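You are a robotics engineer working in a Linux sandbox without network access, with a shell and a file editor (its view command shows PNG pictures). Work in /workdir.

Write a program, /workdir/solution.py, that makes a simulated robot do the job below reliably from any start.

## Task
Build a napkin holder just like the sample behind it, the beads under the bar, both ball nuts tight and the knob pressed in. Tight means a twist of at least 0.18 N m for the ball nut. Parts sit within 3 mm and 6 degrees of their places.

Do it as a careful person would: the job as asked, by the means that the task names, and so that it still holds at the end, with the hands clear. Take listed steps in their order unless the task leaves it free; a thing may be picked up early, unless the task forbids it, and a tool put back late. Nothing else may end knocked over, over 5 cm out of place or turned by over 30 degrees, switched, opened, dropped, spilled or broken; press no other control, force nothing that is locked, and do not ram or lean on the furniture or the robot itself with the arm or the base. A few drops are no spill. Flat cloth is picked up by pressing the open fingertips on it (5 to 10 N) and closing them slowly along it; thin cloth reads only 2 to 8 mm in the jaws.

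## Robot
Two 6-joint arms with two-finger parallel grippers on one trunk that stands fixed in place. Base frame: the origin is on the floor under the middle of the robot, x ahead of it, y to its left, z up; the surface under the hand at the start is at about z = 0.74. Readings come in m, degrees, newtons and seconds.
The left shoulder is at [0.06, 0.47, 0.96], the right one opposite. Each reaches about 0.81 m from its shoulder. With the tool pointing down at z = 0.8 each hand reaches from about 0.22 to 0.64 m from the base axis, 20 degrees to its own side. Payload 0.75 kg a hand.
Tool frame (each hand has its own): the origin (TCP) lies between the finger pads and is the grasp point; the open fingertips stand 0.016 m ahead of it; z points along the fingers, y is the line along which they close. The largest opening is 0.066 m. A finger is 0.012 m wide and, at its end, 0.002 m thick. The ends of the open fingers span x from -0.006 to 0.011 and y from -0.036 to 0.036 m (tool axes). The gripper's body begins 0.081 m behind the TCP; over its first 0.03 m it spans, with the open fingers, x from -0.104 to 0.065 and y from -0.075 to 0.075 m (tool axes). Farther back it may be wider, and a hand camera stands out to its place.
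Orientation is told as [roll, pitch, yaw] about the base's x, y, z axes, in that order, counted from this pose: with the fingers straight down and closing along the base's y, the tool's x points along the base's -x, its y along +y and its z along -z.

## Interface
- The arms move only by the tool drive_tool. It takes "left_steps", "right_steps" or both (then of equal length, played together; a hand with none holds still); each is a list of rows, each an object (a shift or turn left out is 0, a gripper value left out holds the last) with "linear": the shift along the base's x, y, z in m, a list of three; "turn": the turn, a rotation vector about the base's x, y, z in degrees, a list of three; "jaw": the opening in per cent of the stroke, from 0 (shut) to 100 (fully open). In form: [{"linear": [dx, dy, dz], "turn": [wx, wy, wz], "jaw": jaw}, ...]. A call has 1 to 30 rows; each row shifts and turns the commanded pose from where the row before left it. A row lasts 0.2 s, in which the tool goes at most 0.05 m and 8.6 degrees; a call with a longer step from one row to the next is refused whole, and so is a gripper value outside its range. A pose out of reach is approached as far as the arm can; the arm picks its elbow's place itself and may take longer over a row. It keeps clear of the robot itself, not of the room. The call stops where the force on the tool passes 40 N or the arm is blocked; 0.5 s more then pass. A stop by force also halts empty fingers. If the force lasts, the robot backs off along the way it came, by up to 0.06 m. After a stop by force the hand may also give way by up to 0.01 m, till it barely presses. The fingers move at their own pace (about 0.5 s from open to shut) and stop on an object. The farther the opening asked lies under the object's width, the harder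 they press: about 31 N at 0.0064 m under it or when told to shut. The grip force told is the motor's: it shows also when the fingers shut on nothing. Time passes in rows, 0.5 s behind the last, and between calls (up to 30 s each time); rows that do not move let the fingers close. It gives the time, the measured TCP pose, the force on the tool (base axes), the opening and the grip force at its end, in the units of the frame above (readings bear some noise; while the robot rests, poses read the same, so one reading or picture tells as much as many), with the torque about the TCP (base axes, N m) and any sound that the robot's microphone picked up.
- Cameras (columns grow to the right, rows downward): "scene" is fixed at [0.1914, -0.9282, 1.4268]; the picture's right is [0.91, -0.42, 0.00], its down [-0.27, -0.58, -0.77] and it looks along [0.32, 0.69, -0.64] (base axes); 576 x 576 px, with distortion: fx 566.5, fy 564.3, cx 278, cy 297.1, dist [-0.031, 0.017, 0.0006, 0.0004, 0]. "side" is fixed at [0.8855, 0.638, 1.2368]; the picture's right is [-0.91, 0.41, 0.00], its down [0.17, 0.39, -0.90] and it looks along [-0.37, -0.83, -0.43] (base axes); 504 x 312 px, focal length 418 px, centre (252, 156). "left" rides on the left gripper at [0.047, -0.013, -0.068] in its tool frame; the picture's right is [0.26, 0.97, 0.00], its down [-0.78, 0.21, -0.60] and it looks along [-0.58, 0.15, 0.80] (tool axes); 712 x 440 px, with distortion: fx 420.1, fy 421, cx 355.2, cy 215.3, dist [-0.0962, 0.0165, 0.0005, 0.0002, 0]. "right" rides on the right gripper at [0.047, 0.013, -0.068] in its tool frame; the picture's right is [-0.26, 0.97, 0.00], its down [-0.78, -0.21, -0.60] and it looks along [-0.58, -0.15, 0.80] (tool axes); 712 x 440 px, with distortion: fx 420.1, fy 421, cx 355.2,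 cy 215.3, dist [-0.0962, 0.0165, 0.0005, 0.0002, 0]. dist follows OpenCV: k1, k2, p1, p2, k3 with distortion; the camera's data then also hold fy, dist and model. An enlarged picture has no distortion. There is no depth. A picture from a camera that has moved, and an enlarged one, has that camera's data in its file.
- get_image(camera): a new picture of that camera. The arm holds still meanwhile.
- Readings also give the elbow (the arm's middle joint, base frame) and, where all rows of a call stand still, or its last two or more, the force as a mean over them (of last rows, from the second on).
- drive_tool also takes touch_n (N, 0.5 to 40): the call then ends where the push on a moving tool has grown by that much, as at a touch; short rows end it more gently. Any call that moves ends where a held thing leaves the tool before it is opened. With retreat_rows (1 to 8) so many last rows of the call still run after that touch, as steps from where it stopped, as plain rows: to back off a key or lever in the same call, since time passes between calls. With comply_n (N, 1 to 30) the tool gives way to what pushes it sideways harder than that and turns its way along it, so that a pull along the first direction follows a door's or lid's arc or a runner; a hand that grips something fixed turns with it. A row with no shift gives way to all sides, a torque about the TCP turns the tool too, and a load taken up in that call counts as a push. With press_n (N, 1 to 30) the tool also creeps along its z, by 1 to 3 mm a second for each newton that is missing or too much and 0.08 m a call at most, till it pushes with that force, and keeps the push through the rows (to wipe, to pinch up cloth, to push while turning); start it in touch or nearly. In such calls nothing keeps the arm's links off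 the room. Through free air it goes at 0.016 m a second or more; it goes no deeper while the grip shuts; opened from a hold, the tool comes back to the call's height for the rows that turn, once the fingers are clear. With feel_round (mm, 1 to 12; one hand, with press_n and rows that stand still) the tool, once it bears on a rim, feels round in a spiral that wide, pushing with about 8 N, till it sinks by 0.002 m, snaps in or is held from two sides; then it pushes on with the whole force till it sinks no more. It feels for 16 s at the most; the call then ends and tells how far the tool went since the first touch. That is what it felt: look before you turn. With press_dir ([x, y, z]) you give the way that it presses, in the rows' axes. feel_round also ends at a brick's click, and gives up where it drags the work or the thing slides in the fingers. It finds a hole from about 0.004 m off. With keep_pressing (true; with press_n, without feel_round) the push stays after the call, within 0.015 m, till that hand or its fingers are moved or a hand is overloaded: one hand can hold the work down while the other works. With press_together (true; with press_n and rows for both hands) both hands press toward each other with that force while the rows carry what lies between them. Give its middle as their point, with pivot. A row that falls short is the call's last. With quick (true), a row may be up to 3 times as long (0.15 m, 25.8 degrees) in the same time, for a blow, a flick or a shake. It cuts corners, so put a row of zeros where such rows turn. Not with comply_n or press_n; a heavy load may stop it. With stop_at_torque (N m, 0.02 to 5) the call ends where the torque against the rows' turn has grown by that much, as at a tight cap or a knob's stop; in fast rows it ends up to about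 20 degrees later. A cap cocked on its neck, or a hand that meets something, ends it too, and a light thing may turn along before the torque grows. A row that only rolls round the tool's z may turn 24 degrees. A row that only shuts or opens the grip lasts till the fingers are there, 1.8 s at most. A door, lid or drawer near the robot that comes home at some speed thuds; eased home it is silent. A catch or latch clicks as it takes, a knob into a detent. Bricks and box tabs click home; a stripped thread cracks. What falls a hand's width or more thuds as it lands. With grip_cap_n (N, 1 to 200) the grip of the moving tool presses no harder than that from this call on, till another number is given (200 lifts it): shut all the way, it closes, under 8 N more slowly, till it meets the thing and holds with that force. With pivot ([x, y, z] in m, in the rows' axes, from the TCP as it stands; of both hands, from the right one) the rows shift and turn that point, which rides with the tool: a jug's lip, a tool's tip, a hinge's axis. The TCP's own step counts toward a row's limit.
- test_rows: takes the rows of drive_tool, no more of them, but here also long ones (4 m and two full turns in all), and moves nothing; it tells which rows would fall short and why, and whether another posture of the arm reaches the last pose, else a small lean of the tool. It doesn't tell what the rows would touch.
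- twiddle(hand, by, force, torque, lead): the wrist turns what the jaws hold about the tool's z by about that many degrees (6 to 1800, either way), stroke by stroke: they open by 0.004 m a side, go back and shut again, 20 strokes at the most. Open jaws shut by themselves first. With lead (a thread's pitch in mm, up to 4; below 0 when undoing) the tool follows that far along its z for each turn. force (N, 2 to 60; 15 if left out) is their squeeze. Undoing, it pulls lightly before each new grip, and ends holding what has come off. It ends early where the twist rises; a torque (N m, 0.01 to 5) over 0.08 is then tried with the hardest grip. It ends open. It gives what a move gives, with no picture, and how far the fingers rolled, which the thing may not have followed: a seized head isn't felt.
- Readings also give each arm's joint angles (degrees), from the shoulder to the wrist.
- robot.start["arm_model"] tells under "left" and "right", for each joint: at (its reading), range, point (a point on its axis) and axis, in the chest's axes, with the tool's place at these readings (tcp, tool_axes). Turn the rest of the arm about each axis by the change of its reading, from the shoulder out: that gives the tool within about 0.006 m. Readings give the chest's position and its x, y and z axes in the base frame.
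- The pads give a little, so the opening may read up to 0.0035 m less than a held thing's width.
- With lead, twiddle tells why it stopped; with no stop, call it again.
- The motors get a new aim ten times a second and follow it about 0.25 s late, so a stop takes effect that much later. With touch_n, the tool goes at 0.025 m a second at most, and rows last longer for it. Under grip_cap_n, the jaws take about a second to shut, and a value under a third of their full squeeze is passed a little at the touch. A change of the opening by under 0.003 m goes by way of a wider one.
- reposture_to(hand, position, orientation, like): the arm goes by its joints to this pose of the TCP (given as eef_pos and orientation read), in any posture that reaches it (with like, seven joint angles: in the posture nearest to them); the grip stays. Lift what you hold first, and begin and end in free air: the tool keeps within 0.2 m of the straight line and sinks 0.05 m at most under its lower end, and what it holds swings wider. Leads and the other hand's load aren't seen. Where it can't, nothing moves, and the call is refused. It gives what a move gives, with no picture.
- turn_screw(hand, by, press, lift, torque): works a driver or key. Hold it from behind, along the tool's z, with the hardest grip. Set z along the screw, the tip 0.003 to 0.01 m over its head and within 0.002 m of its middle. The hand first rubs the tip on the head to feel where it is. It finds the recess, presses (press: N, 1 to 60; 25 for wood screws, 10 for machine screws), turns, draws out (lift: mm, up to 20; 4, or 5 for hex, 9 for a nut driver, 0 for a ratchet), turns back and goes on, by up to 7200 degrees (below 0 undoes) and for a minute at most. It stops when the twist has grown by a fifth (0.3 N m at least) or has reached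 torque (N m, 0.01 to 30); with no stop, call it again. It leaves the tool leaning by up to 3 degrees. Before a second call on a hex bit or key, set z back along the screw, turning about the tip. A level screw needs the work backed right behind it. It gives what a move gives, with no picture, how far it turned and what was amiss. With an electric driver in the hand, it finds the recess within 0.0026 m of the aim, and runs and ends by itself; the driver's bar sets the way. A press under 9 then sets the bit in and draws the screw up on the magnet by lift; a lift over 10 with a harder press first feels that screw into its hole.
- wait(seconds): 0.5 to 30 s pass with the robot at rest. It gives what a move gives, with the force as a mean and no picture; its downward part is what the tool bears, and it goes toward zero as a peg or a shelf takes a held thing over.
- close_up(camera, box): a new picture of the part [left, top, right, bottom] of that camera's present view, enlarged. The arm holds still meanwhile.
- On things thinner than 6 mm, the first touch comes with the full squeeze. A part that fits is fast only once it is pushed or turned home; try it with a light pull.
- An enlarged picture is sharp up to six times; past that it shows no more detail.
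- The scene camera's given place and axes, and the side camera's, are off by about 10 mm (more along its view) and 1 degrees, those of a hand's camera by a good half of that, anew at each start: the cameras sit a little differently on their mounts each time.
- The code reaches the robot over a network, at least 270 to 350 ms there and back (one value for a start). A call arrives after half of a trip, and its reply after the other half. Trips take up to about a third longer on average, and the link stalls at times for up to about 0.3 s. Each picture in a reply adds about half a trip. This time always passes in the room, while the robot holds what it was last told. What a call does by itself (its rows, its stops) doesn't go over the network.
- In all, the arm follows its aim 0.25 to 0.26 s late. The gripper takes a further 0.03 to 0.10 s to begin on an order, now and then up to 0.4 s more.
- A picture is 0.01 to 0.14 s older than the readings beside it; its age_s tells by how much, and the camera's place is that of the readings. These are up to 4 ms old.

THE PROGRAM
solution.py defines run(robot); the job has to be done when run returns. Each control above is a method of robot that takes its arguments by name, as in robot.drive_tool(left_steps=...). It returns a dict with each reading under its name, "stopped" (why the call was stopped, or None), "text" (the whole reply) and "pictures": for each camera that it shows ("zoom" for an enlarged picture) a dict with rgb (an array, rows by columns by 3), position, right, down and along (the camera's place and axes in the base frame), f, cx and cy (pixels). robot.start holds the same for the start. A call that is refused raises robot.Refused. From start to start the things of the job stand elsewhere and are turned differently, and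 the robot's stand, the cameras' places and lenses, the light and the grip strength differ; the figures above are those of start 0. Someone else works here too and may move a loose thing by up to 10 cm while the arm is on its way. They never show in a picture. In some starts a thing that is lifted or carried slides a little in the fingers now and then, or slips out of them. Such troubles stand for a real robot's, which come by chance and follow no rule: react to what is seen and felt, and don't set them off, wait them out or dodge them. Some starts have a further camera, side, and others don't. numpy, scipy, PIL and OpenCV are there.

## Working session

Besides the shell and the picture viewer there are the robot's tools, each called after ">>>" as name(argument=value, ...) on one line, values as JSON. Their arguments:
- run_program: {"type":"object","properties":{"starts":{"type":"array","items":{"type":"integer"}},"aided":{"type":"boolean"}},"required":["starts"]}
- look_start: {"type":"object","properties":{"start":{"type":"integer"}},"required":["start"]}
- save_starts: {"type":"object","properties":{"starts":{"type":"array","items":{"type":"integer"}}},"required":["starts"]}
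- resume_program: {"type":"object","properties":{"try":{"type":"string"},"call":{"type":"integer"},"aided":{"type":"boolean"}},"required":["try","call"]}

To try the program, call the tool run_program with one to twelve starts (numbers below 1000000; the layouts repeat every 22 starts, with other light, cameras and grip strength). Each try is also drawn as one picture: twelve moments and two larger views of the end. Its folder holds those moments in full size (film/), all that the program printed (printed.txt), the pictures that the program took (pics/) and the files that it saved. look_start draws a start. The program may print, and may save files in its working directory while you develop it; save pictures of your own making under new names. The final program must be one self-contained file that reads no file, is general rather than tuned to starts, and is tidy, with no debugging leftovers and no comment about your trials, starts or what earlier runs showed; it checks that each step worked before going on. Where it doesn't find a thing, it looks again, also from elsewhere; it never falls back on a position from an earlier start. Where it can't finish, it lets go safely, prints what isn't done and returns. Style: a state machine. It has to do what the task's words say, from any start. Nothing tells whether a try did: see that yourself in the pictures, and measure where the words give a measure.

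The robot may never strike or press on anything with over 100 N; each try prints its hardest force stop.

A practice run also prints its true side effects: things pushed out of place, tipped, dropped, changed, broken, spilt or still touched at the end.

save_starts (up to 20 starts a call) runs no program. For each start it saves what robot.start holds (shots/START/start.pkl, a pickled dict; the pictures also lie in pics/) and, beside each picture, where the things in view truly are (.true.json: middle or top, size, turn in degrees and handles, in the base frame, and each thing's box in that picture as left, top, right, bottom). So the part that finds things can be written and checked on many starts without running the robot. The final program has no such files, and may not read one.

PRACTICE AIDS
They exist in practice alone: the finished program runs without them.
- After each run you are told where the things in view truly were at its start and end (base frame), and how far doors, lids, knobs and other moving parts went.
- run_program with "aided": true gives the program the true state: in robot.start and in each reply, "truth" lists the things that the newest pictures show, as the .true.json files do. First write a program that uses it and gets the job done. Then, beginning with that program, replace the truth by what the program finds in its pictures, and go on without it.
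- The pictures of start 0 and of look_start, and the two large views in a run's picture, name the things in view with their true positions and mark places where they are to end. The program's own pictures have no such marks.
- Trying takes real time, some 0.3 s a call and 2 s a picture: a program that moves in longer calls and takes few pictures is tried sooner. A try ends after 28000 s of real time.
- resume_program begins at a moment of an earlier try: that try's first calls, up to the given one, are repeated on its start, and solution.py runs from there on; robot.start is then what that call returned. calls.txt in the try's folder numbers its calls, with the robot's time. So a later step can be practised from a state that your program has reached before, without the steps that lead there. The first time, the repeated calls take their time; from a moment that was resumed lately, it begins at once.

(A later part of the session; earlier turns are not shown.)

```bash
cd /workdir; ls; wc -l src/* exp/* tools/*; cat src/a_geometry.py
```

```text
exp
pics
runs
shots
solution.py
src
start0
tools
view
   164 src/a_geometry.py
   383 src/b_vision.py
   114 src/c_shapes.py
    73 src/d_calibration.py
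    36 src/dev_log.py
   172 src/e_arm.py
    54 exp/calib.py
   134 exp/common.py
    37 exp/e1.py
    18 exp/e2.py
    47 exp/e3.py
    73 exp/e4.py
     5 tools/build.sh
    62 tools/lib.py
    17 tools/logs.py
    12 tools/m.py
     8 tools/m2.py
    17 tools/mont.py
    24 tools/t_cal.py
    32 tools/t_cal2.py
    27 tools/t_ekf.py
     9 tools/t_f3.py
    36 tools/t_fing.py
    12 tools/t_fing0.py
    56 tools/t_fing2.py
    28 tools/t_fric.py
    10 tools/t_fric2.py
    13 tools/t_g.py
     8 tools/t_geo.py
    11 tools/t_j.py
    36 tools/t_k.py
    11 tools/t_kin.py
    28 tools/t_pnp.py
    32 tools/t_sp.py
    16 tools/t_top.py
    19 tools/t_v.py
    11 tools/t_v2.py
    21 tools/truth.py
  1866 total
import itertools
import math

import cv2
import numpy as np
from scipy.optimize import least_squares
from scipy.spatial import ConvexHull
from scipy.spatial.transform import Rotation

cv2.setNumThreads(1)

# ---------------------------------------------------------------- rigid motions

UP = np.array([0.0, 0.0, 1.0])
TOOL_DOWN = np.diag([-1.0, 1.0, -1.0])
DEG = math.pi / 180
MM = 0.001
PIXEL_ORIGIN = 0.0


def vec(*values):
    return np.array(values, float)


def norm(v):
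    return float(np.linalg.norm(v))


def unit(v):
    return np.asarray(v, float) / (np.linalg.norm(v, axis=-1, keepdims=True) + 1e-12)


def wrap(angle, period=2 * math.pi):
    return (angle + period / 2) % period - period / 2


def rot(rotvec):
    return cv2.Rodrigues(np.asarray(rotvec, float))[0]


def rotvec(R):
    return Rotation.from_matrix(R).as_rotvec()


def rot_x(a):
    c, s = math.cos(a), math.sin(a)
    return np.array([[1, 0, 0], [0, c, -s], [0, s, c]])


def rot_y(a):
    c, s = math.cos(a), math.sin(a)
    return np.array([[c, 0, s], [0, 1, 0], [-s, 0, c]])


def rot_z(a):
    c, s = math.cos(a), math.sin(a)
    return np.array([[c, -s, 0], [s, c, 0], [0, 0, 1]])


def pose(p=(0, 0, 0), R=None):
    T = np.eye(4)
    T[:3, 3] = p
    if R is not None:
        T[:3, :3] = R
    return T


def inv(T):
    return pose(-T[:3, :3].T @ T[:3, 3], T[:3, :3].T)


def apply(T, points):
    return np.asarray(points, float) @ T[:3, :3].T + T[:3, 3]


def shifted(T, shift):
    return pose(T[:3, 3] + shift, T[:3, :3])


def nudged(T, step):
    """T shifted by step[:3] and turned about its own origin by step[3:], both in the outer axes."""
    return pose(T[:3, 3] + step[:3], rot(step[3:]) @ T[:3, :3])


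def difference(A, B):
    """The step that nudges B into A."""
    return np.r_[A[:3, 3] - B[:3, 3], rotvec(A[:3, :3] @ B[:3, :3].T)]


def yaw_of(T):
    return math.atan2(T[1, 0], T[0, 0])


def heading(a):
    return vec(math.cos(a), math.sin(a), 0)


def turn_between(a, b):
    """The least rotation that takes direction a to direction b."""
    axis = np.cross(a, b)
    return rot(unit(axis) * math.atan2(norm(axis), float(np.dot(a, b))))


def tool_axes(yaw, tilt=0.0, lean=0.0):
    """Fingers down; the camera looks toward yaw, the fingertips are tilted that way and leant to its left."""
    return rot_z(yaw) @ rot_y(-tilt) @ rot_x(lean) @ TOOL_DOWN


# ---------------------------------------------------------------- arm kinematics


class Kinematics:
    """Waist, shoulder, elbow and a spherical wrist; angles in radians, counted alike for both arms."""

    def __init__(self, model, chest):
        points = np.array(model["point"], float)
        at = np.array(model["at"], float) * DEG
        self.shoulder = np.round(points[1] + chest, 3)
        upper = points[3] - points[1]
        self.upper = norm(upper)
        self.crank = math.atan2(norm(upper[:2]), upper[2]) - at[1]
        self.fore = norm(points[5] - points[3])
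        self.hand = norm(np.array(model["tcp"]) - points[5])
        side = math.copysign(1, model["axis"][0][2])
        self.signs = vec(side, 1, 1, side, 1, side)
        limits = np.array(model["range"], float)[[0, 1, 3, 4, 5, 6]] * DEG
        self.low, self.high = limits[:, 0], limits[:, 1]

    def from_reading(self, angles):
        return np.array(angles, float)[[0, 1, 3, 4, 5, 6]] * DEG * self.signs

    def chain(self, q):
        """The tool's pose, and a point on each joint's axis with that axis."""
        waist = rot_z(q[0])
        elbow = self.shoulder + waist @ rot_y(q[1] + self.crank) @ UP * self.upper
        fore = waist @ rot_y(q[1] + q[2])
        wrist = elbow + fore[:, 2] * self.fore
        rolled = fore @ rot_z(q[3])
        R = rolled @ rot_y(q[4]) @ rot_z(q[5])
        points = np.array([self.shoulder, self.shoulder, elbow, wrist, wrist, wrist])
        axes = np.array([UP, waist[:, 1], waist[:, 1], fore[:, 2], rolled[:, 1], R[:, 2]])
        return pose(wrist + R[:, 2] * self.hand, R), points, axes

    def forward(self, q):
        return self.chain(q)[0]

    def jacobian(self, q):
        T, points, axes = self.chain(q)
        return np.vstack([np.cross(axes, T[:3, 3] - points).T, axes.T])

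    def inverse(self, T):
        """Joint angles with the elbow up and the wrist bent down, or None beyond the arm's length."""
        d = T[:3, 3] - T[:3, 2] * self.hand - self.shoulder
        span = norm(d)
        if not 0.05 < span < self.upper + self.fore:
            return None
        at_shoulder = math.acos((self.upper ** 2 + span ** 2 - self.fore ** 2) / (2 * self.upper * span))
        at_elbow = math.acos((self.upper ** 2 + self.fore ** 2 - span ** 2) / (2 * self.upper * self.fore))
        q0 = math.atan2(d[1], d[0])
        q1 = math.atan2(norm(d[:2]), d[2]) - at_shoulder - self.crank
        q2 = math.pi - at_elbow + self.crank
        W = (rot_z(q0) @ rot_y(q1 + q2)).T @ T[:3, :3]
        return vec(q0, q1, q2, math.atan2(W[1, 2], W[0, 2]), math.acos(min(1.0, max(-1.0, W[2, 2]))),
                   math.atan2(W[2, 1], -W[2, 0]))
```

```bash
cd /workdir; cat src/b_vision.py src/c_shapes.py
```

```text
# ---------------------------------------------------------------- shapes


def box_corners(low, high):
    return np.array([[x, y, z] for x in (low[0], high[0]) for y in (low[1], high[1]) for z in (low[2], high[2])], float)


class Shape:
    """What a camera can see of a rigid thing: sharp edges, round surfaces, and convex solids that hide what lies behind."""

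    def __init__(self):
        self.edges = np.zeros((0, 4, 3))      # point, tangent, and the normals of the two faces that meet there
        self.darker = np.zeros((0, 3))        # the side on which an edge is known to be the darker
        self.rounds = []                      # (axis position, rows of radius, height, radial and axial normal)
        self.balls = []                       # (centre, radius, lowest z, highest z)
        self.solids = []                      # corner points of convex pieces
        self._planes = None

    def _add(self, points, tangents, first, second, darker=0.0):
        rows = np.stack([np.broadcast_to(a, points.shape) for a in (points, tangents, first, second)], 1)
        self.edges = np.concatenate([self.edges, rows])
        self.darker = np.concatenate([self.darker, np.broadcast_to(darker, points.shape)])
        return self

    def line(self, a, b, first, second, step=0.002, darker=0.0):
        a, b = np.asarray(a, float), np.asarray(b, float)
        n = max(2, int(norm(b - a) / step))
        return self._add(a + np.outer((np.arange(n) + 0.5) / n, b - a), unit(b - a), first, second, darker)

    def circle(self, centre, radius, facing=1, hole=False, dark=True, n=20):
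        a = np.arange(n) * 2 * math.pi / n
        out = np.c_[np.cos(a), np.sin(a), np.zeros(n)]
        return self._add(centre + out * radius, np.cross(UP, out), UP * facing, UP * facing if hole else out,
                         -out if hole and dark else 0.0)

    def box(self, low, high, bottom=True, step=0.002, solid=True):
        ends = np.array([low, high], float)
        axes = np.eye(3)
        for k in range(3):
            i, j = (k + 1) % 3, (k + 2) % 3
            for si in (0, 1):
                for sj in (0, 1):
                    a, b = ends.copy()
                    a[i] = b[i] = ends[si, i]
                    a[j] = b[j] = ends[sj, j]
                    if bottom or k == 2 or a[2] > ends[0, 2]:
                        self.line(a, b, axes[i] * (2 * si - 1), axes[j] * (2 * sj - 1), step)
        if solid:
            self.solids.append(box_corners(low, high))
        return self

    def round(self, profile, at=(0, 0, 0), step=0.001):
        """A surface turned about z through the profile's (radius, height) points, from the bottom up."""
        profile = np.array(profile, float)
        for a, b in zip(profile, profile[1:]):
            n = max(1, int(norm(b - a) / step))
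            outward = unit(vec(b[1] - a[1], a[0] - b[0]))
            rows = np.c_[a + np.outer((np.arange(n) + 0.5) / n, b - a), np.tile(outward, (n, 1))]
            if self.rounds and np.array_equal(self.rounds[-1][0], at):
                rows = np.vstack([self.rounds.pop()[1], rows])
            self.rounds.append((np.array(at, float), rows))
        return self

    def ball(self, centre, radius, low=-1.0, high=1.0):
        self.balls.append((np.array(centre, float), radius, low, high))
        return self

    def post(self, radius, low, high, at=(0, 0, 0), top_radius=None):
        """A round solid about z."""
        a = np.arange(10) * math.pi / 5
        ring = np.c_[np.cos(a), np.sin(a), np.zeros(10)]
        self.solids.append(np.vstack([ring * radius + UP * low, ring * (top_radius or radius) + UP * high]) + at)
        return self

    def planes(self):
        if self._planes is None:
            self._planes = [np.unique(np.round(ConvexHull(s).equations, 6), axis=0) for s in self.solids]
        return self._planes

    def outline(self, eye):
        """Points on the contours seen from eye, the normals across them, and whether the darker side is known."""
        P, tangent, first, second = self.edges.transpose(1, 0, 2)
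        look = unit(eye - P)
        front = np.maximum((first * look).sum(1), (second * look).sum(1)) > 0.08
        across = unit(np.cross(tangent, look))
        points, normals, signs = [P[front]], [across[front]], [-np.sign((across * self.darker).sum(1))[front]]
        for at, rows in self.rounds:
            e = eye - at
            r, z, nr, nz = rows.T
            c = (nr * r + nz * (z - e[2])) / (nr * norm(e[:2]) + 1e-9)
            seen = np.abs(c) < 1
            for side in (-1, 1):
                a = math.atan2(e[1], e[0]) + side * np.arccos(c[seen])
                out = np.c_[np.cos(a), np.sin(a), np.zeros(len(a))]
                points.append(at + out * r[seen, None] + np.outer(z[seen], UP))
                normals.append(out * nr[seen, None] + np.outer(nz[seen], UP))
        for centre, radius, low, high in self.balls:
            d = eye - centre
            u = unit(np.cross(d, vec(0.31, 0.53, 0.79)))
            a = np.arange(64) * math.pi / 32
            s = radius / norm(d)
            out = (np.outer(np.cos(a), u) + np.outer(np.sin(a), np.cross(unit(d), u))) * math.sqrt(max(0, 1 - s * s)) + unit(d) * s
            on = centre + out * radius
            keep = (on[:, 2] > low) & (on[:, 2] < high)
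            points.append(on[keep])
            normals.append(out[keep])
        points, normals = np.vstack(points), np.vstack(normals)
        return points, normals, np.r_[signs[0], np.zeros(len(points) - len(signs[0]))]

    def hides(self, eye, points, margin, clear=0.0015):
        """Which points are out of eye's sight behind the solids, these grown by margin."""
        hidden = np.zeros(len(points), bool)
        rays = points - eye
        length = np.linalg.norm(rays, axis=1)
        for corners, planes in zip(self.solids, self.planes()):
            centre = corners.mean(0) - eye
            near = np.flatnonzero(centre @ centre - (rays @ centre / length) ** 2
                                  < (np.linalg.norm(corners - eye - centre, axis=1).max() + abs(margin)) ** 2)
            if not len(near):
                continue
            rate = rays[near] @ planes[:, :3].T
            rate[np.abs(rate) < 1e-12] = 1e-12
            t = (margin - planes[:, 3] - planes[:, :3] @ eye) / rate
            enter = np.where(rate < 0, t, -np.inf).max(1)
            leave = np.where(rate > 0, t, np.inf).min(1)
            hidden[near] |= (enter < leave) & (leave > 0) & (enter < 1 - (clear + 2 * max(margin, 0)) / length[near])
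        return hidden


# ---------------------------------------------------------------- pictures

TRUST = 0.15    # neighbouring contour points share their errors, so each counts as this much of a measurement


class View:
    """A picture and the pose of the camera that took it."""

    def __init__(self, picture):
        self.rgb = np.ascontiguousarray(picture["rgb"])
        self.height, self.width = self.rgb.shape[:2]
        self.f = vec(picture["f"], picture.get("fy") or picture["f"])
        self.centre = vec(picture["cx"], picture["cy"]) - PIXEL_ORIGIN
        self.dist = np.array(picture["dist"] if picture.get("dist") is not None else np.zeros(5), float)
        u, _, vt = np.linalg.svd(np.c_[picture["right"], picture["down"], picture["along"]])
        self.T = pose(picture["position"], u @ vt)
        self.smooth = cv2.GaussianBlur(self.rgb.astype(np.float32), (0, 0), 0.7)
        self.blind = np.zeros((self.height, self.width), bool)
        self._maps = {}

    def pixels(self, local):
        """Where points given in the camera's axes fall in the picture."""
        xy = local[:, :2] / np.maximum(local[:, 2:], 1e-3)
        if self.dist.any():
            k1, k2, p1, p2, k3 = self.dist
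            x, y = xy.T
            r2 = np.minimum(x * x + y * y, 2.0)
            xy = xy * (1 + r2 * (k1 + r2 * (k2 + r2 * k3)))[:, None] + np.c_[
                2 * p1 * x * y + p2 * (r2 + 2 * x * x), p1 * (r2 + 2 * y * y) + 2 * p2 * x * y]
        return xy * self.f + self.centre

    def project(self, points):
        return self.pixels(apply(inv(self.T), np.atleast_2d(points)))

    def rays(self, pixels):
        K = np.array([[self.f[0], 0, self.centre[0]], [0, self.f[1], self.centre[1]], [0, 0, 1]])
        xy = cv2.undistortPoints(np.asarray(pixels, float).reshape(-1, 1, 2), K, self.dist)[:, 0]
        return unit(np.c_[xy, np.ones(len(xy))]) @ self.T[:3, :3].T

    def on_level(self, pixels, z):
        rays = self.rays(pixels)
        return self.T[:3, 3] + rays * ((z - self.T[2, 3]) / rays[:, 2])[:, None]

    def shows(self, pixels, border=3):
        inside = ((pixels >= border) & (pixels < (self.width - border - 1, self.height - border - 1))).all(1)
        u, v = np.round(pixels[inside]).astype(int).T
        inside[inside] = ~self.blind[v, u]
        return inside

    def sample(self, pixels):
        grid = np.asarray(pixels, np.float32)
        flat = grid.ndim == 2
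        grid = grid[:, None] if flat else grid
        values = cv2.remap(self.smooth, grid[..., 0], grid[..., 1], cv2.INTER_LINEAR, borderMode=cv2.BORDER_REPLICATE)
        return values[:, 0] if flat else values

    def edge_maps(self, step):
        """How surely an edge of each of eight directions lies near each place, on a grid of step pixels."""
        if step not in self._maps:
            self._maps[step] = edge_maps(self.smooth, step)
        return self._maps[step]


def contrast(change, level):
    """The strength of a colour change relative to the brightness around it; a change of hue counts the more."""
    relative = change / (level + 14)
    grey = relative.mean(-1)
    return np.sqrt(grey ** 2 + 2.0 * ((relative - grey[..., None]) ** 2).sum(-1)), grey


def edge_maps(image, step):
    level = cv2.blur(image, (7, 7))
    gx, gy = (cv2.Sobel(image, cv2.CV_32F, i, 1 - i, scale=1 / 8) / (level + 14) for i in (1, 0))
    gx, gy = (np.dstack([g.mean(2), 1.4 * (g - g.mean(2, keepdims=True))]) for g in (gx, gy))
    xx, yy, xy = (gx * gx).sum(2), (gy * gy).sum(2), (gx * gy).sum(2)
    strength = np.sqrt(xx + yy)
    strength = np.maximum(strength - cv2.blur(strength, (9, 9)), 0)
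    strength = strength ** 2 / (strength ** 2 + 0.02 ** 2)
    direction = np.arctan2(2 * xy, xx - yy)
    maps = []
    for k in range(8):
        layer = strength * np.maximum(np.cos(direction - k * math.pi / 4), 0) ** 2
        layer = cv2.dilate(layer.astype(np.float32), np.ones((step | 1, step | 1), np.uint8))
        maps.append(cv2.GaussianBlur(layer, (0, 0), 0.5 * step)[::step, ::step])
    return np.array(maps)


class Fit:
    """The result of matching shapes to a picture."""

    def __init__(self, T, information, support, count, cost, pull=np.zeros(6)):
        self.T, self.information, self.support, self.count, self.cost = T, information, support, count, cost
        self.pull = pull

    def measurement(self):
        """The pose that the picture alone tells, and its covariance."""
        covariance = np.linalg.inv(self.information + np.linalg.inv(spread(0.05, 30)))
        return nudged(self.T, covariance @ self.pull), covariance / TRUST

    @property
    def merit(self):
        return (self.support - 0.35) * self.count - self.cost


def contour(view, members, T, others=(), spacing=4.0):
    """The visible contour of members (shape, pose within T): points in T's axes, pixel normals, darker sides, owners."""
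    to_camera = inv(view.T) @ T
    eye = inv(to_camera)[:3, 3]
    rows = []
    for owner, (shape, M) in enumerate(members):
        P, N, sign = shape.outline(apply(inv(M), eye))
        rows.append(np.c_[apply(M, P), N @ M[:3, :3].T, sign, np.full(len(P), owner)])
    rows = np.vstack(rows)
    local = apply(to_camera, rows[:, :3])
    pixels = view.pixels(local)
    keep = (local[:, 2] > 0.02) & view.shows(pixels)
    rows, local, pixels = rows[keep], local[keep], pixels[keep]
    normals = unit((rows[:, 3:6] @ to_camera[:3, :3].T)[:, :2])
    cell = np.c_[pixels // spacing, np.arctan2(normals[:, 1], normals[:, 0]) // 0.8] @ vec(1e6, 1e2, 1)
    keep = np.sort(np.unique(cell, return_index=True)[1])
    rows, normals = rows[keep], normals[keep]
    hidden = np.zeros(len(rows), bool)
    for shape, M in members:
        hidden |= shape.hides(apply(inv(M), eye), apply(inv(M), rows[:, :3]), -0.0003)
    for shape, M, margin in others:
        back = inv(M) @ T
        hidden |= shape.hides(apply(back, eye), apply(back, rows[:, :3]), margin)
    return rows[~hidden, :3], normals[~hidden], rows[~hidden, 6], rows[~hidden, 7].astype(int)


def edge_candidates(view, pixels, normals, signs, reach):
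    """Offsets along each normal at which the picture has an edge, and how much each is to be believed."""
    offsets = np.arange(-reach - 4, reach + 5, dtype=np.float32)
    line = pixels[:, None] + normals[:, None] * offsets[None, :, None]
    along = np.c_[-normals[:, 1], normals[:, 0]][:, None] * 0.9
    ahead, behind = view.sample(line + along), view.sample(line - along)
    colours = (view.sample(line) + ahead + behind) / 3
    level = cv2.blur(colours, (7, 1))[:, 1:-1]
    strength, grey = contrast((colours[:, 2:] - colours[:, :-2]) / 2, level)
    sideways = contrast((ahead - behind)[:, 1:-1] / 1.8, level)[0]
    left, mid, right = strength[:, 2:-4], strength[:, 3:-3], strength[:, 4:-2]
    sharp = np.maximum(mid - np.minimum(strength[:, :-6], strength[:, 6:]), 0)
    belief = sharp ** 2 / (sharp ** 2 + 0.018 ** 2) * (0.6 + 0.4 * np.tanh(sharp / 0.1))
    belief *= (mid >= left) & (mid > right) & (grey[:, 3:-3] * signs[:, None] >= 0) & (sideways[:, 3:-3] < 0.8 * mid)
    belief *= view.shows(line[:, 4:-4].reshape(-1, 2), 1).reshape(belief.shape)
    return offsets[4:-4] + 0.5 * (left - right) / np.minimum(left - 2 * mid + right, -1e-9) * (belief > 0), belief


def pixel_rates(view, T, points, normals):
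    """How far each point moves along its pixel normal as T is nudged."""
    world = apply(T, points)
    local = apply(inv(view.T), world)
    pixels = view.pixels(local)
    rate = np.stack([((view.pixels(local + axis * 1e-5) - pixels) * normals).sum(1) / 1e-5 for axis in np.eye(3)], 1)
    rate = rate @ view.T[:3, :3].T
    return pixels, np.c_[rate, np.cross(world - T[:3, 3], rate)]


def refine(view, members, T, prior, covariance, others=(), reaches=(9, 5, 3), spacing=4.0):
    """Slide the members' pose from T onto the picture's edges, held by a prior pose with that covariance."""
    precision = np.linalg.inv(covariance)
    result = Fit(T, np.zeros((6, 6)), 0.0, 0, 0.0)
    for reach in reaches:
        points, normals, signs, _ = contour(view, members, T, others, spacing)
        if len(points) < 6:
            return result
        pixels, J = pixel_rates(view, T, points, normals)
        offsets, belief = edge_candidates(view, pixels, normals, signs, reach)
        away, step = difference(T, prior), np.zeros(6)
        for width in np.geomspace(reach * 0.6, max(0.8, reach * 0.22), 6):
            miss = offsets - (J @ step)[:, None]
            like = belief * np.exp(-0.5 * (miss / width) ** 2)
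            total = like.sum(1)
            weight = total / (total + 0.15) / (width ** 2 + 0.5)
            information = (J * weight[:, None]).T @ J
            pull = J.T @ (weight * (like * miss).sum(1) / (total + 1e-9))
            step += np.linalg.solve(information + precision, pull - precision @ (away + step))
        T = nudged(T, step)
        close = (belief * np.exp(-0.5 * ((offsets - (J @ step)[:, None]) / 1.2) ** 2)).max(1)
        away = difference(T, prior)
        result = Fit(T, information, float(np.minimum(close / 0.6, 1).mean()), len(points),
                     0.5 * away @ precision @ away, precision @ away)
    return result


def search(view, members, T, covariance, others=(), most=3, step=3):
    """Poses near T at which the members' contour, shifted, turned and scaled as a whole, lies on the picture's edges."""
    points, normals, _, _ = contour(view, members, T, others, 7.0)
    if len(points) < 6:
        return []
    pick = np.linspace(0, len(points) - 1, min(len(points), 160)).astype(int)
    points, normals = points[pick], normals[pick]
    pixels, Ju = pixel_rates(view, T, points, vec(1, 0))
    Jv = pixel_rates(view, T, points, vec(0, 1))[1]
    J = np.stack([Ju, Jv], 1)
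    mean = J.mean(0)
    root = np.linalg.cholesky(covariance)
    _, spread, modes = np.linalg.svd((J - mean).reshape(-1, 6) @ root / math.sqrt(len(points)), full_matrices=False)
    shift_covariance = mean @ covariance @ mean.T + np.eye(2)
    span = np.minimum(np.ceil(3 * np.sqrt(np.diag(shift_covariance)) / step).astype(int), 40)
    maps = np.pad(view.edge_maps(step), ((0, 0), (90, 90), (90, 90)))
    layer = np.round(np.arctan2(normals[:, 1], normals[:, 0]) / (math.pi / 8)).astype(int) % 8
    windows = np.lib.stride_tricks.sliding_window_view(maps, (2 * span[1] + 1, 2 * span[0] + 1), (1, 2))
    shifts = np.stack(np.meshgrid(np.arange(-span[0], span[0] + 1), np.arange(-span[1], span[1] + 1)), -1) * step
    penalty = 0.004 * np.einsum("...i,ij,...j", shifts, np.linalg.inv(shift_covariance), shifts)
    counts = [min(int(2.2 * s / (1.1 * step) + 0.5), limit) for s, limit in zip(spread, (4, 3, 1))]
    found = []
    for amounts in itertools.product(*(np.linspace(-2.2, 2.2, 2 * n + 1) if n else [0.0] for n in counts)):
        bend = root @ (modes[:3].T @ amounts)
        moved = pixels + (J - mean) @ bend
        u, v = np.clip(np.round(moved / step).astype(int) + 90 - span, 0, np.array(windows.shape[2:0:-1]) - 1).T
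        score = windows[layer, v, u].mean(0) - penalty - 0.004 * np.dot(amounts, amounts)
        best = np.unravel_index(score.argmax(), score.shape)
        found.append((score[best], moved + shifts[best]))
    poses, taken = [], []
    for _, moved in sorted(found, key=lambda item: -item[0]):
        if all(np.abs(moved - other).mean() > 1.5 * step for other in taken):
            taken.append(moved)
            guess = T
            for _ in range(2):
                now = view.project(apply(guess, points))
                A = J.reshape(-1, 6) / 4
                guess = nudged(guess, np.linalg.solve(A.T @ A + np.linalg.inv(covariance), A.T @ (moved - now).ravel() / 4
                                                      - np.linalg.solve(covariance, difference(guess, T))))
            poses.append(guess)
            if len(poses) == most:
                break
    return poses


def locate(view, members, T, covariance, others=(), wide=True):
    """The pose near T that best explains the picture."""
    guesses = [T] + (search(view, members, T, covariance, others) if wide else [])
    fits = [refine(view, members, guess, T, covariance, others, (7, 4), 6.0) for guess in guesses]
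    return refine(view, members, max(fits, key=lambda fit: fit.merit).T, T, covariance, others, (3, 3), 3.0)


def spread(shift, turn, about=None, T=None):
    """A covariance of nudges from their sizes in m and degrees; with about, T turns about that point instead."""
    C = np.diag(np.r_[np.broadcast_to(shift, 3), np.broadcast_to(turn, 3) * DEG] ** 2)
    return C if about is None else carried(C, about, T[:3, 3])


def lever(start, end):
    """Maps a nudge about the point start to the same motion as a nudge about the point end."""
    A = np.eye(6)
    A[:3, 3:] = np.cross(np.eye(3), end - start).T
    return A


def carried(covariance, start, end):
    return lever(start, end) @ covariance @ lever(start, end).T


# ---------------------------------------------------------------- the kit, in mm

TABLE_Z = 0.740
TRAY_Z = TABLE_Z + 16 * MM
BASE_Z = TABLE_Z + 18 * MM
ROD_X, ROD_TOP = 80 * MM, 93 * MM
HOLES_Y = vec(-60, -31, 31, 60) * MM
SLOT_Y = -70 * MM
RACK = [(x * MM, y * MM) for x in (-30, 40) for y in (-84, -28, 28, 84)]


def mm(*values):
    return np.array(values, float) * MM


def slot_holder(shape, y):
    shape.box(mm(-40, -7.4, 0) + vec(0, y, 0), mm(40, 7.4, 11.8) + vec(0, y, 0), bottom=False)
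    for k in (-1, 1):
        for a, b, inward in ((mm(-35.5, 3.5 * k, 11.8), mm(35.5, 3.5 * k, 11.8), vec(0, -k, 0)),
                             (mm(35.5 * k, -3.5, 11.8), mm(35.5 * k, 3.5, 11.8), vec(-k, 0, 0))):
            shape.line(a + vec(0, y, 0), b + vec(0, y, 0), UP, UP, darker=inward)
    return shape


def base_shape():
    shape = Shape().box(mm(-98, -78, -18), mm(98, 78, 0), bottom=False, step=0.004)
    for x in (-ROD_X, ROD_X):
        for y in HOLES_Y:
            shape.circle(vec(x, y, 0), 4 * MM, hole=True)
        shape.round(mm((2.75, 2), (2.75, 91.5), (1.8, 92.5)), (x, 0, 0), 0.002).post(2.9 * MM, 0, ROD_TOP, (x, 0, 0))
        shape.circle(vec(x, 0, 92.4 * MM), 1.8 * MM, n=10)
    return slot_holder(shape, SLOT_Y)


def tray_shape():
    return Shape().box(mm(-150, -120, -16), mm(150, 120, 0), bottom=False, step=0.004)


def spindle_shape():
    shape = Shape().round(mm((3, -41), (4, -40), (4, -30)))
    shape.round(mm((5.6, -30), (6.4, -28.5), (6.4, -26), (5.2, -20), (6.3, -12), (6.1, 0), (6.3, 11), (5.2, 21),
                   (6.4, 26), (6.4, 29.5), (5.6, 30.7))).round(mm((4, 30.7), (4, 39), (3, 40)))
    shape.circle(mm(0, 0, 30.7), 5.8 * MM, n=16).circle(mm(0, 0, -29.7), 6 * MM, facing=-1, n=16)
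    shape.circle(mm(0, 0, 40), 3.2 * MM, n=12).circle(mm(0, 0, -41), 3.2 * MM, facing=-1, n=12)
    return shape.post(6.2 * MM, -30 * MM, 30.5 * MM).post(3.9 * MM, -41 * MM, 40 * MM)


def bead_shape():
    shape = Shape().ball(mm(0, 0, 0), 9.2 * MM, -6 * MM, 6 * MM)
    for k in (-1, 1):
        shape.circle(mm(0, 0, 6 * k), 3.4 * MM, k, hole=True).circle(mm(0, 0, 6 * k), 6.9 * MM, k)
        shape.post(9.1 * MM, 0, 6 * MM * k, top_radius=7 * MM)
    return shape


def collar_shape():
    shape = Shape().round(mm((7.2, -4), (8, -3.2), (8, 3.2), (7.2, 4))).post(8 * MM, -4 * MM, 4 * MM)
    for k in (-1, 1):
        shape.circle(mm(0, 0, 4 * k), 3.4 * MM, k, hole=True).circle(mm(0, 0, 3.8 * k), 7.6 * MM, k, n=32)
    return shape


def strip_shape(half_length, half_width, holes):
    shape = Shape().box(mm(-half_length, -half_width, -6), mm(half_length, half_width, 6))
    for x, radius in holes:
        for k in (-1, 1):
            shape.circle(mm(x, 0, 6 * k), radius * MM, k, hole=True)
    return shape


def rail_shape():
    return strip_shape(75, 11, [(0, 3.6), (-31, 4.2), (31, 4.2), (-60, 4.2), (60, 4.2)])


def bar_shape():
    return strip_shape(94, 12, [(0, 3.6), (-80, 3.8), (80, 3.8)])


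def plate_shape():
    return Shape().box(mm(-35, -3, -14), mm(35, 3, 14))


def nut_shape():
    shape = Shape().ball(mm(0, 0, 0), 12 * MM, -10 * MM).round(mm((6.6, -14), (6.6, -10)))
    for k in (-1, 1):
        shape.post(12 * MM, 0, 7 * MM * k, top_radius=9.7 * MM).post(9.7 * MM, 7 * MM * k, 11.5 * MM * k, top_radius=4 * MM)
    return shape


def knob_shape():
    shape = Shape().round(mm((3.5, -8), (3.5, 0))).round(mm((7, 0), (7, 3), (4.5, 6), (4.5, 12))).round(mm((10.3, 12), (10.3, 20), (8, 22)))
    return shape.circle(mm(0, 0, 22), 8 * MM).post(10.2 * MM, 12 * MM, 22 * MM).post(4.5 * MM, 0, 12 * MM)


def finger_edges(width):
    """The outline of the two fingers that their own camera sees, in the tool's axes."""
    shape = Shape()
    for k in (-1, 1):
        def at(x, y, z):
            return vec(x * MM, k * (width / 2 + y * MM), z * MM)
        inward, front = vec(0, -k, 0), vec(1, 0, 0)
        near, far = at(8.7, 0.07, 16), at(-1.3, 0.07, 16)
        shape.line(near, far, inward, inward, 0.0005, -UP).line(far, at(-15.2, 3.9, -24), inward, inward, 0.0007, front)
        shape.line(at(8.7, 1.6, 16), at(16.85, 18.9, -24), front, front, 0.0007, inward)
        shape.line(near, at(16.66, 3.9, -24), inward, inward, 0.001)
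    return shape


def finger_solid(width, k):
    corners = mm((8.7, 0, 16), (-1.3, 0, 16), (8.7, 1.6, 16), (-1.3, 1.6, 16),
                 (22, 6.3, -50), (-24, 6.3, -50), (22, 30.2, -50), (-24, 30.2, -50))
    return (corners + vec(0, width / 2, 0)) * vec(1, k, 1)
```

```bash
cd /workdir; cat src/d_calibration.py src/e_arm.py src/dev_log.py tools/build.sh
```

```text
# ---------------------------------------------------------------- calibration


class Belief:
    """A joint Gaussian belief about named groups of numbers, fed with seen poses."""

    def __init__(self):
        self.mean, self.covariance, self.slots = np.zeros(0), np.zeros((0, 0)), {}

    def __getitem__(self, name):
        return self.mean[self.slots[name]]

    def reset(self, name, mean, sigma):
        if name not in self.slots:
            self.slots[name] = np.arange(len(mean)) + len(self.mean)
            self.mean = np.pad(self.mean, (0, len(mean)))
            self.covariance = np.pad(self.covariance, (0, len(mean)))
        slot = self.slots[name]
        self.mean[slot] = mean
        self.covariance[slot] = self.covariance[:, slot] = 0
        self.loosen(name, sigma)

    def loosen(self, name, sigma):
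        self.covariance[self.slots[name], self.slots[name]] += np.square(sigma)

    def linearise(self, function, names, at=None):
        """A pose as a function of the named groups: its value, and how it is nudged by each number of the belief."""
        values = (self.mean if at is None else at).copy()
        T = function(*(values[self.slots[name]] for name in names))
        J = np.zeros((6, len(values)))
        for i in np.concatenate([self.slots[name] for name in names]):
            values[i] += 1e-5
            other = function(*(values[self.slots[name]] for name in names))
            values[i] -= 1e-5
            turn = other[:3, :3] @ T[:3, :3].T
            J[:, i] = np.r_[other[:3, 3] - T[:3, 3], turn[2, 1], turn[0, 2], turn[1, 0]] / 1e-5
        return T, J

    def predict(self, function, names):
        T, J = self.linearise(function, names)
        return T, J @ self.covariance @ J.T

    def update(self, function, names, seen, noise, gate=math.inf, at=None):
        """Take in a seen value of the pose, unless it is too unlikely; tells how unlikely it was."""
        around = self.mean if at is None else at
        for _ in range(2 if at is None else 1):
            T, J = self.linearise(function, names, around)
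            miss = difference(seen, T) - J @ (self.mean - around)
            S = np.linalg.inv(J @ self.covariance @ J.T + noise)
            gain = self.covariance @ J.T @ S
            around = self.mean + gain @ miss
        surprise = float(miss @ S @ miss)
        if surprise < gate:
            self.mean = around
            keep = np.eye(len(around)) - gain @ J
            self.covariance = keep @ self.covariance @ keep.T + gain @ noise @ gain.T
        return surprise


def level_pose(place, z):
    return pose((place[0], place[1], z), rot_z(place[2]))


def camera_pose(picture):
    u, _, vt = np.linalg.svd(np.c_[picture["right"], picture["down"], picture["along"]])
    return pose(picture["position"], u @ vt)


def tool_reading(reply, hand):
    turn = Rotation.from_euler("xyz", reply[hand + "_orientation"], degrees=True).as_matrix()
    return pose(reply[hand + "_eef_pos"], turn @ TOOL_DOWN)


# ---------------------------------------------------------------- arms

DEAD_BAND = vec(0.27, 0.65, 0.6, 0.1, 0.2, 0.3) * DEG       # how far a joint's command must lead before it follows
RUN_UP = vec(0.9, 1.9, 2.0, 0.5, 0.9, 1.6) * DEG           # a swing of the command that surely crosses that band
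GIVE = vec(0, 0.13, 0.2, 0.7, 0.6, 0) * DEG                # how far a joint sags for each N m
STROKE = 0.066


class Arm:
    """One arm with its gripper and camera. Poses are true ones; joint angles are as the motors read them."""

    def __init__(self, robot, belief, hand):
        self.robot, self.belief, self.hand = robot, belief, hand
        start = robot.start
        self.kinematics = Kinematics(start["arm_model"][hand], start["chest position"])
        self.shoulder = self.kinematics.shoulder
        self.told_mount = inv(tool_reading(start, hand)) @ camera_pose(start["pictures"][hand])
        self.names = [hand + " offsets", hand + " stand", hand + " mount"]
        belief.reset(self.names[0], np.zeros(6), vec(1.2, 0.7, 0.7, 2.5, 2.5, 2.5) * DEG)
        belief.reset(self.names[1], np.zeros(6), np.r_[0.008, 0.005, 0.003, vec(0.4, 0.4, 0.01) * DEG])
        belief.reset(self.names[2], np.zeros(6), np.r_[0.005, 0.005, 0.007, vec(0.5, 0.5, 0.5) * DEG])
        self.held = None
        self.read(start)
        self.aim = self.q - self.sag(self.q)
        self.planned = self.q

    # what the readings mean

    def read(self, reply):
        told = self.kinematics.from_reading(reply[self.hand + "_joint angles"])
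        self.q = self.agreed(told, tool_reading(reply, self.hand), 0.4)
        self.width = reply[self.hand + "_gripper_width"]
        self.squeeze = reply[self.hand + "_finger_force"]
        self.force = np.array(reply[self.hand + "_force"], float)
        self.moment = np.array(reply[self.hand + "_moment"], float)

    def agreed(self, q, told_pose, share):
        """Joint angles between q and those of a told pose of the tool."""
        J = self.kinematics.jacobian(q) * vec(1, 1, 1, 0.25, 0.25, 0.25)[:, None]
        miss = difference(told_pose, self.kinematics.forward(q)) * vec(1, 1, 1, 0.25, 0.25, 0.25)
        return q + share * np.linalg.solve(J.T @ J + 1e-4 * np.eye(6), J.T @ miss)

    def sag(self, q):
        T, points, axes = self.kinematics.chain(q)
        torque = np.zeros(6)
        for centre, mass, last in (((points[1] + points[2]) / 2, 0.8, 2), ((points[2] + points[3]) / 2, 0.9, 3),
                                   (0.6 * points[3] + 0.4 * T[:3, 3], 0.9, 6)):
            arm = centre - points[:last]
            torque[:last] += 9.8 * mass * (arm[:, 0] * axes[:last, 1] - arm[:, 1] * axes[:last, 0])
        return GIVE * torque

    def stand(self, error):
        R = rot(error[3:])
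        return pose(self.shoulder + error[:3] - R @ self.shoulder, R)

    def tool_at(self, q):
        return self.stand(self.belief[self.names[1]]) @ self.kinematics.forward(q + self.belief[self.names[0]])

    def camera_function(self, q):
        return lambda offsets, stand, mount: (self.stand(stand) @ self.kinematics.forward(q + offsets)
                                              @ nudged(self.told_mount, mount))

    @property
    def T(self):
        return self.tool_at(self.q)

    @property
    def mount(self):
        return nudged(self.told_mount, self.belief[self.names[2]])

    def joints_for(self, T, slack=0.0):
        """The joint readings that put the tool at T, or None if it is out of easy reach."""
        q = self.kinematics.inverse(inv(self.stand(self.belief[self.names[1]])) @ T)
        if q is None:
            return None
        q = q - self.belief[self.names[0]]
        low = np.maximum(self.kinematics.low + 8 * DEG, vec(-100, -60, 27, -115, 14, -170) * DEG) - slack
        high = np.minimum(self.kinematics.high - 8 * DEG, vec(100, 64, 160, 115, 125, 170) * DEG) + slack
        return q if (q > low).all() and (q < high).all() else None

    # motion

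    def send(self, steps, jaw=None, rest=0, **options):
        """Nudge the commanded pose by these steps, a row or more for each."""
        rows, command = [], self.kinematics.forward(self.aim)
        for step in steps:
            pieces = math.ceil(max(norm(step[:3]) / 0.049, norm(step[3:]) / (8.5 * DEG), 1e-6))
            rows += [{"linear": (step[:3] / pieces).tolist(), "turn": (step[3:] / pieces / DEG).tolist()} for _ in range(pieces)]
            command = nudged(command, step)
        rows += [{} for _ in range(rest if rows else max(rest, 1))]
        if jaw is not None:
            rows[0]["jaw"] = float(np.clip(jaw / STROKE * 100, 0, 100))
        for first in range(0, len(rows), 30):
            reply = self.robot.drive_tool(**{self.hand + "_steps": rows[first:first + 30]}, **options)
            self.read(reply)
            if reply["stopped"]:
                break
        self.aim = self.kinematics.inverse(command)
        if reply["stopped"] or "press_n" in options or self.aim is None:
            self.lose_aim()
        return reply

    def lose_aim(self):
        """After the robot has changed its command by itself, tell it from how hard the tool is pushed."""
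        self.planned = self.q
        self.aim = self.q - self.sag(self.q) - GIVE * 1.4 * (self.kinematics.jacobian(self.q)[:3].T @ self.force)

    def drive(self, path, jaw=None, rest=0, run_up=None, **options):
        """Follow a joint path through free air, the command leading by the joints' sag and friction.

        With run_up, each joint comes to its last angle from the side that those signs give."""
        q = self.planned
        lag = np.clip(self.aim - q + self.sag(q), -DEAD_BAND, DEAD_BAND)
        aims = [self.aim]
        for target in path:
            lag = np.clip(lag + 12 * np.where(np.abs(target - q) > 0.02 * DEG, target - q, 0), -DEAD_BAND, DEAD_BAND)
            q = target
            aims.append(q - self.sag(q) + lag)
        if run_up is not None:
            lag = run_up * DEAD_BAND
            aims[-1:] = [q - self.sag(q) + lag - run_up * RUN_UP * share for share in (1, 1, 0.6, 0.25, 0)]
        commands = [self.kinematics.forward(aim) for aim in aims]
        reply = self.send([difference(b, a) for a, b in zip(commands, commands[1:])], jaw, rest, **options)
        if path and not reply["stopped"]:
            self.planned, self.aim = self.q, self.q - self.sag(self.q) + lag
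        return reply

    def slide(self, shifts, jaw=None, rest=0, **options):
        """Shift the command without turning it, which the arm follows the most exactly."""
        true = self.kinematics.jacobian(self.q + self.belief[self.names[0]])
        told = self.kinematics.jacobian(self.q)
        rates = rot(self.belief[self.names[1]][3:]) @ (true @ np.linalg.inv(told))[:3, :3]
        steps = [np.r_[np.linalg.solve(rates, shift), 0, 0, 0] for shift in shifts]
        planned = self.kinematics.inverse(nudged(self.kinematics.forward(self.planned), sum(steps, np.zeros(6))))
        self.planned = self.planned if planned is None else planned
        return self.send(steps, jaw, rest, **options)

    def straight(self, start, end, step=0.02):
        """The joint path of a straight move, or None where it leaves the arm's reach."""
        d = difference(end, start)
        n = math.ceil(max(norm(d[:3]) / step, norm(d[3:]) / (7 * DEG), 1e-6))
        path = [self.joints_for(nudged(start, d * (i + 1) / n), 4 * DEG) for i in range(n)]
        return None if any(q is None for q in path) else path

    def swing(self, start, end, step=0.04):
        """The joint path of a move by the joints, eased at its end."""
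        samples = [self.kinematics.forward(start + (end - start) * s) for s in np.linspace(0, 1, 7)]
        rates = np.array([difference(a, b) for a, b in zip(samples, samples[1:])]) * 6
        n = math.ceil(max(np.linalg.norm(rates[:, :3], axis=1).max() / step,
                          np.linalg.norm(rates[:, 3:], axis=1).max() / (7.6 * DEG), np.abs(end - start).max() / (12 * DEG), 1e-6))
        shares = np.r_[np.arange(1, n) / n, 1 - 0.3 / n, 1] if n > 1 else [1.0]
        return [start + (end - start) * s for s in shares]

    def sides(self, q, direction):
        """The way in which each joint turns as the tool goes on in that direction."""
        rates = np.linalg.solve(self.kinematics.jacobian(q), np.r_[direction, 0, 0, 0])
        return np.where(rates > -0.3, 1.0, -1.0)

    def settle(self, point, place, direction=-UP, within=0.0006, tries=3):
        """Bring that point of the tool so near the place, ready to go on in the direction; tells how near it got."""
        side = unit(np.cross(UP, place - self.shoulder))
        for attempt in range(tries + 1):
            miss = place - apply(self.T, point)
            error = norm(miss - 0.75 * direction * (miss @ direction))
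            if error < within or attempt == tries:
                return error
            share = 1.0 if error > 0.001 else 0.75
            self.slide([miss * share - 0.015 * direction - 0.007 * side, np.zeros(3), 0.007 * side + 0.003 * direction]
                       + [0.004 * direction] * 3, rest=1)
            self.planned = self.q


# ---------------------------------------------------------------- development recorder
import pickle as _pickle, time as _time, traceback as _traceback, os as _os


class Recorder:
    def __init__(self, robot):
        self._robot = robot
        self._file = open("log.pkl", "wb")
        self.Refused = robot.Refused
        self.start = robot.start
        self.count = 0
        self._dump("start", {}, robot.start)

    def _dump(self, name, kw, reply):
        r = dict(reply)
        r["pictures"] = {c: {**p, "rgb": cv2.imencode(".png", p["rgb"][:, :, ::-1], [cv2.IMWRITE_PNG_COMPRESSION, 1])[1]}
                         for c, p in reply.get("pictures", {}).items()}
        _pickle.dump((name, kw, r), self._file)
        self._file.flush()

    def note(self, tag, data):
        _pickle.dump(("note", tag, data), self._file)

    def __getattr__(self, name):
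        def call(**kw):
            try:
                reply = getattr(self._robot, name)(**kw)
            except self.Refused as e:
                _pickle.dump(("refused", (name, kw), str(e)), self._file)
                raise
            self.count += 1
            self._dump(name, kw, reply)
            return reply
        return call
#!/bin/bash
# build.sh [dev file]: without an argument, the final program
cd /workdir
if [ -z "$1" ]; then cat src/[a-z]_*.py > solution.py; else cat src/[a-z]_*.py src/dev_log.py "$@" > solution.py; fi
python3 -c "import ast;ast.parse(open('/workdir/solution.py').read())"
```

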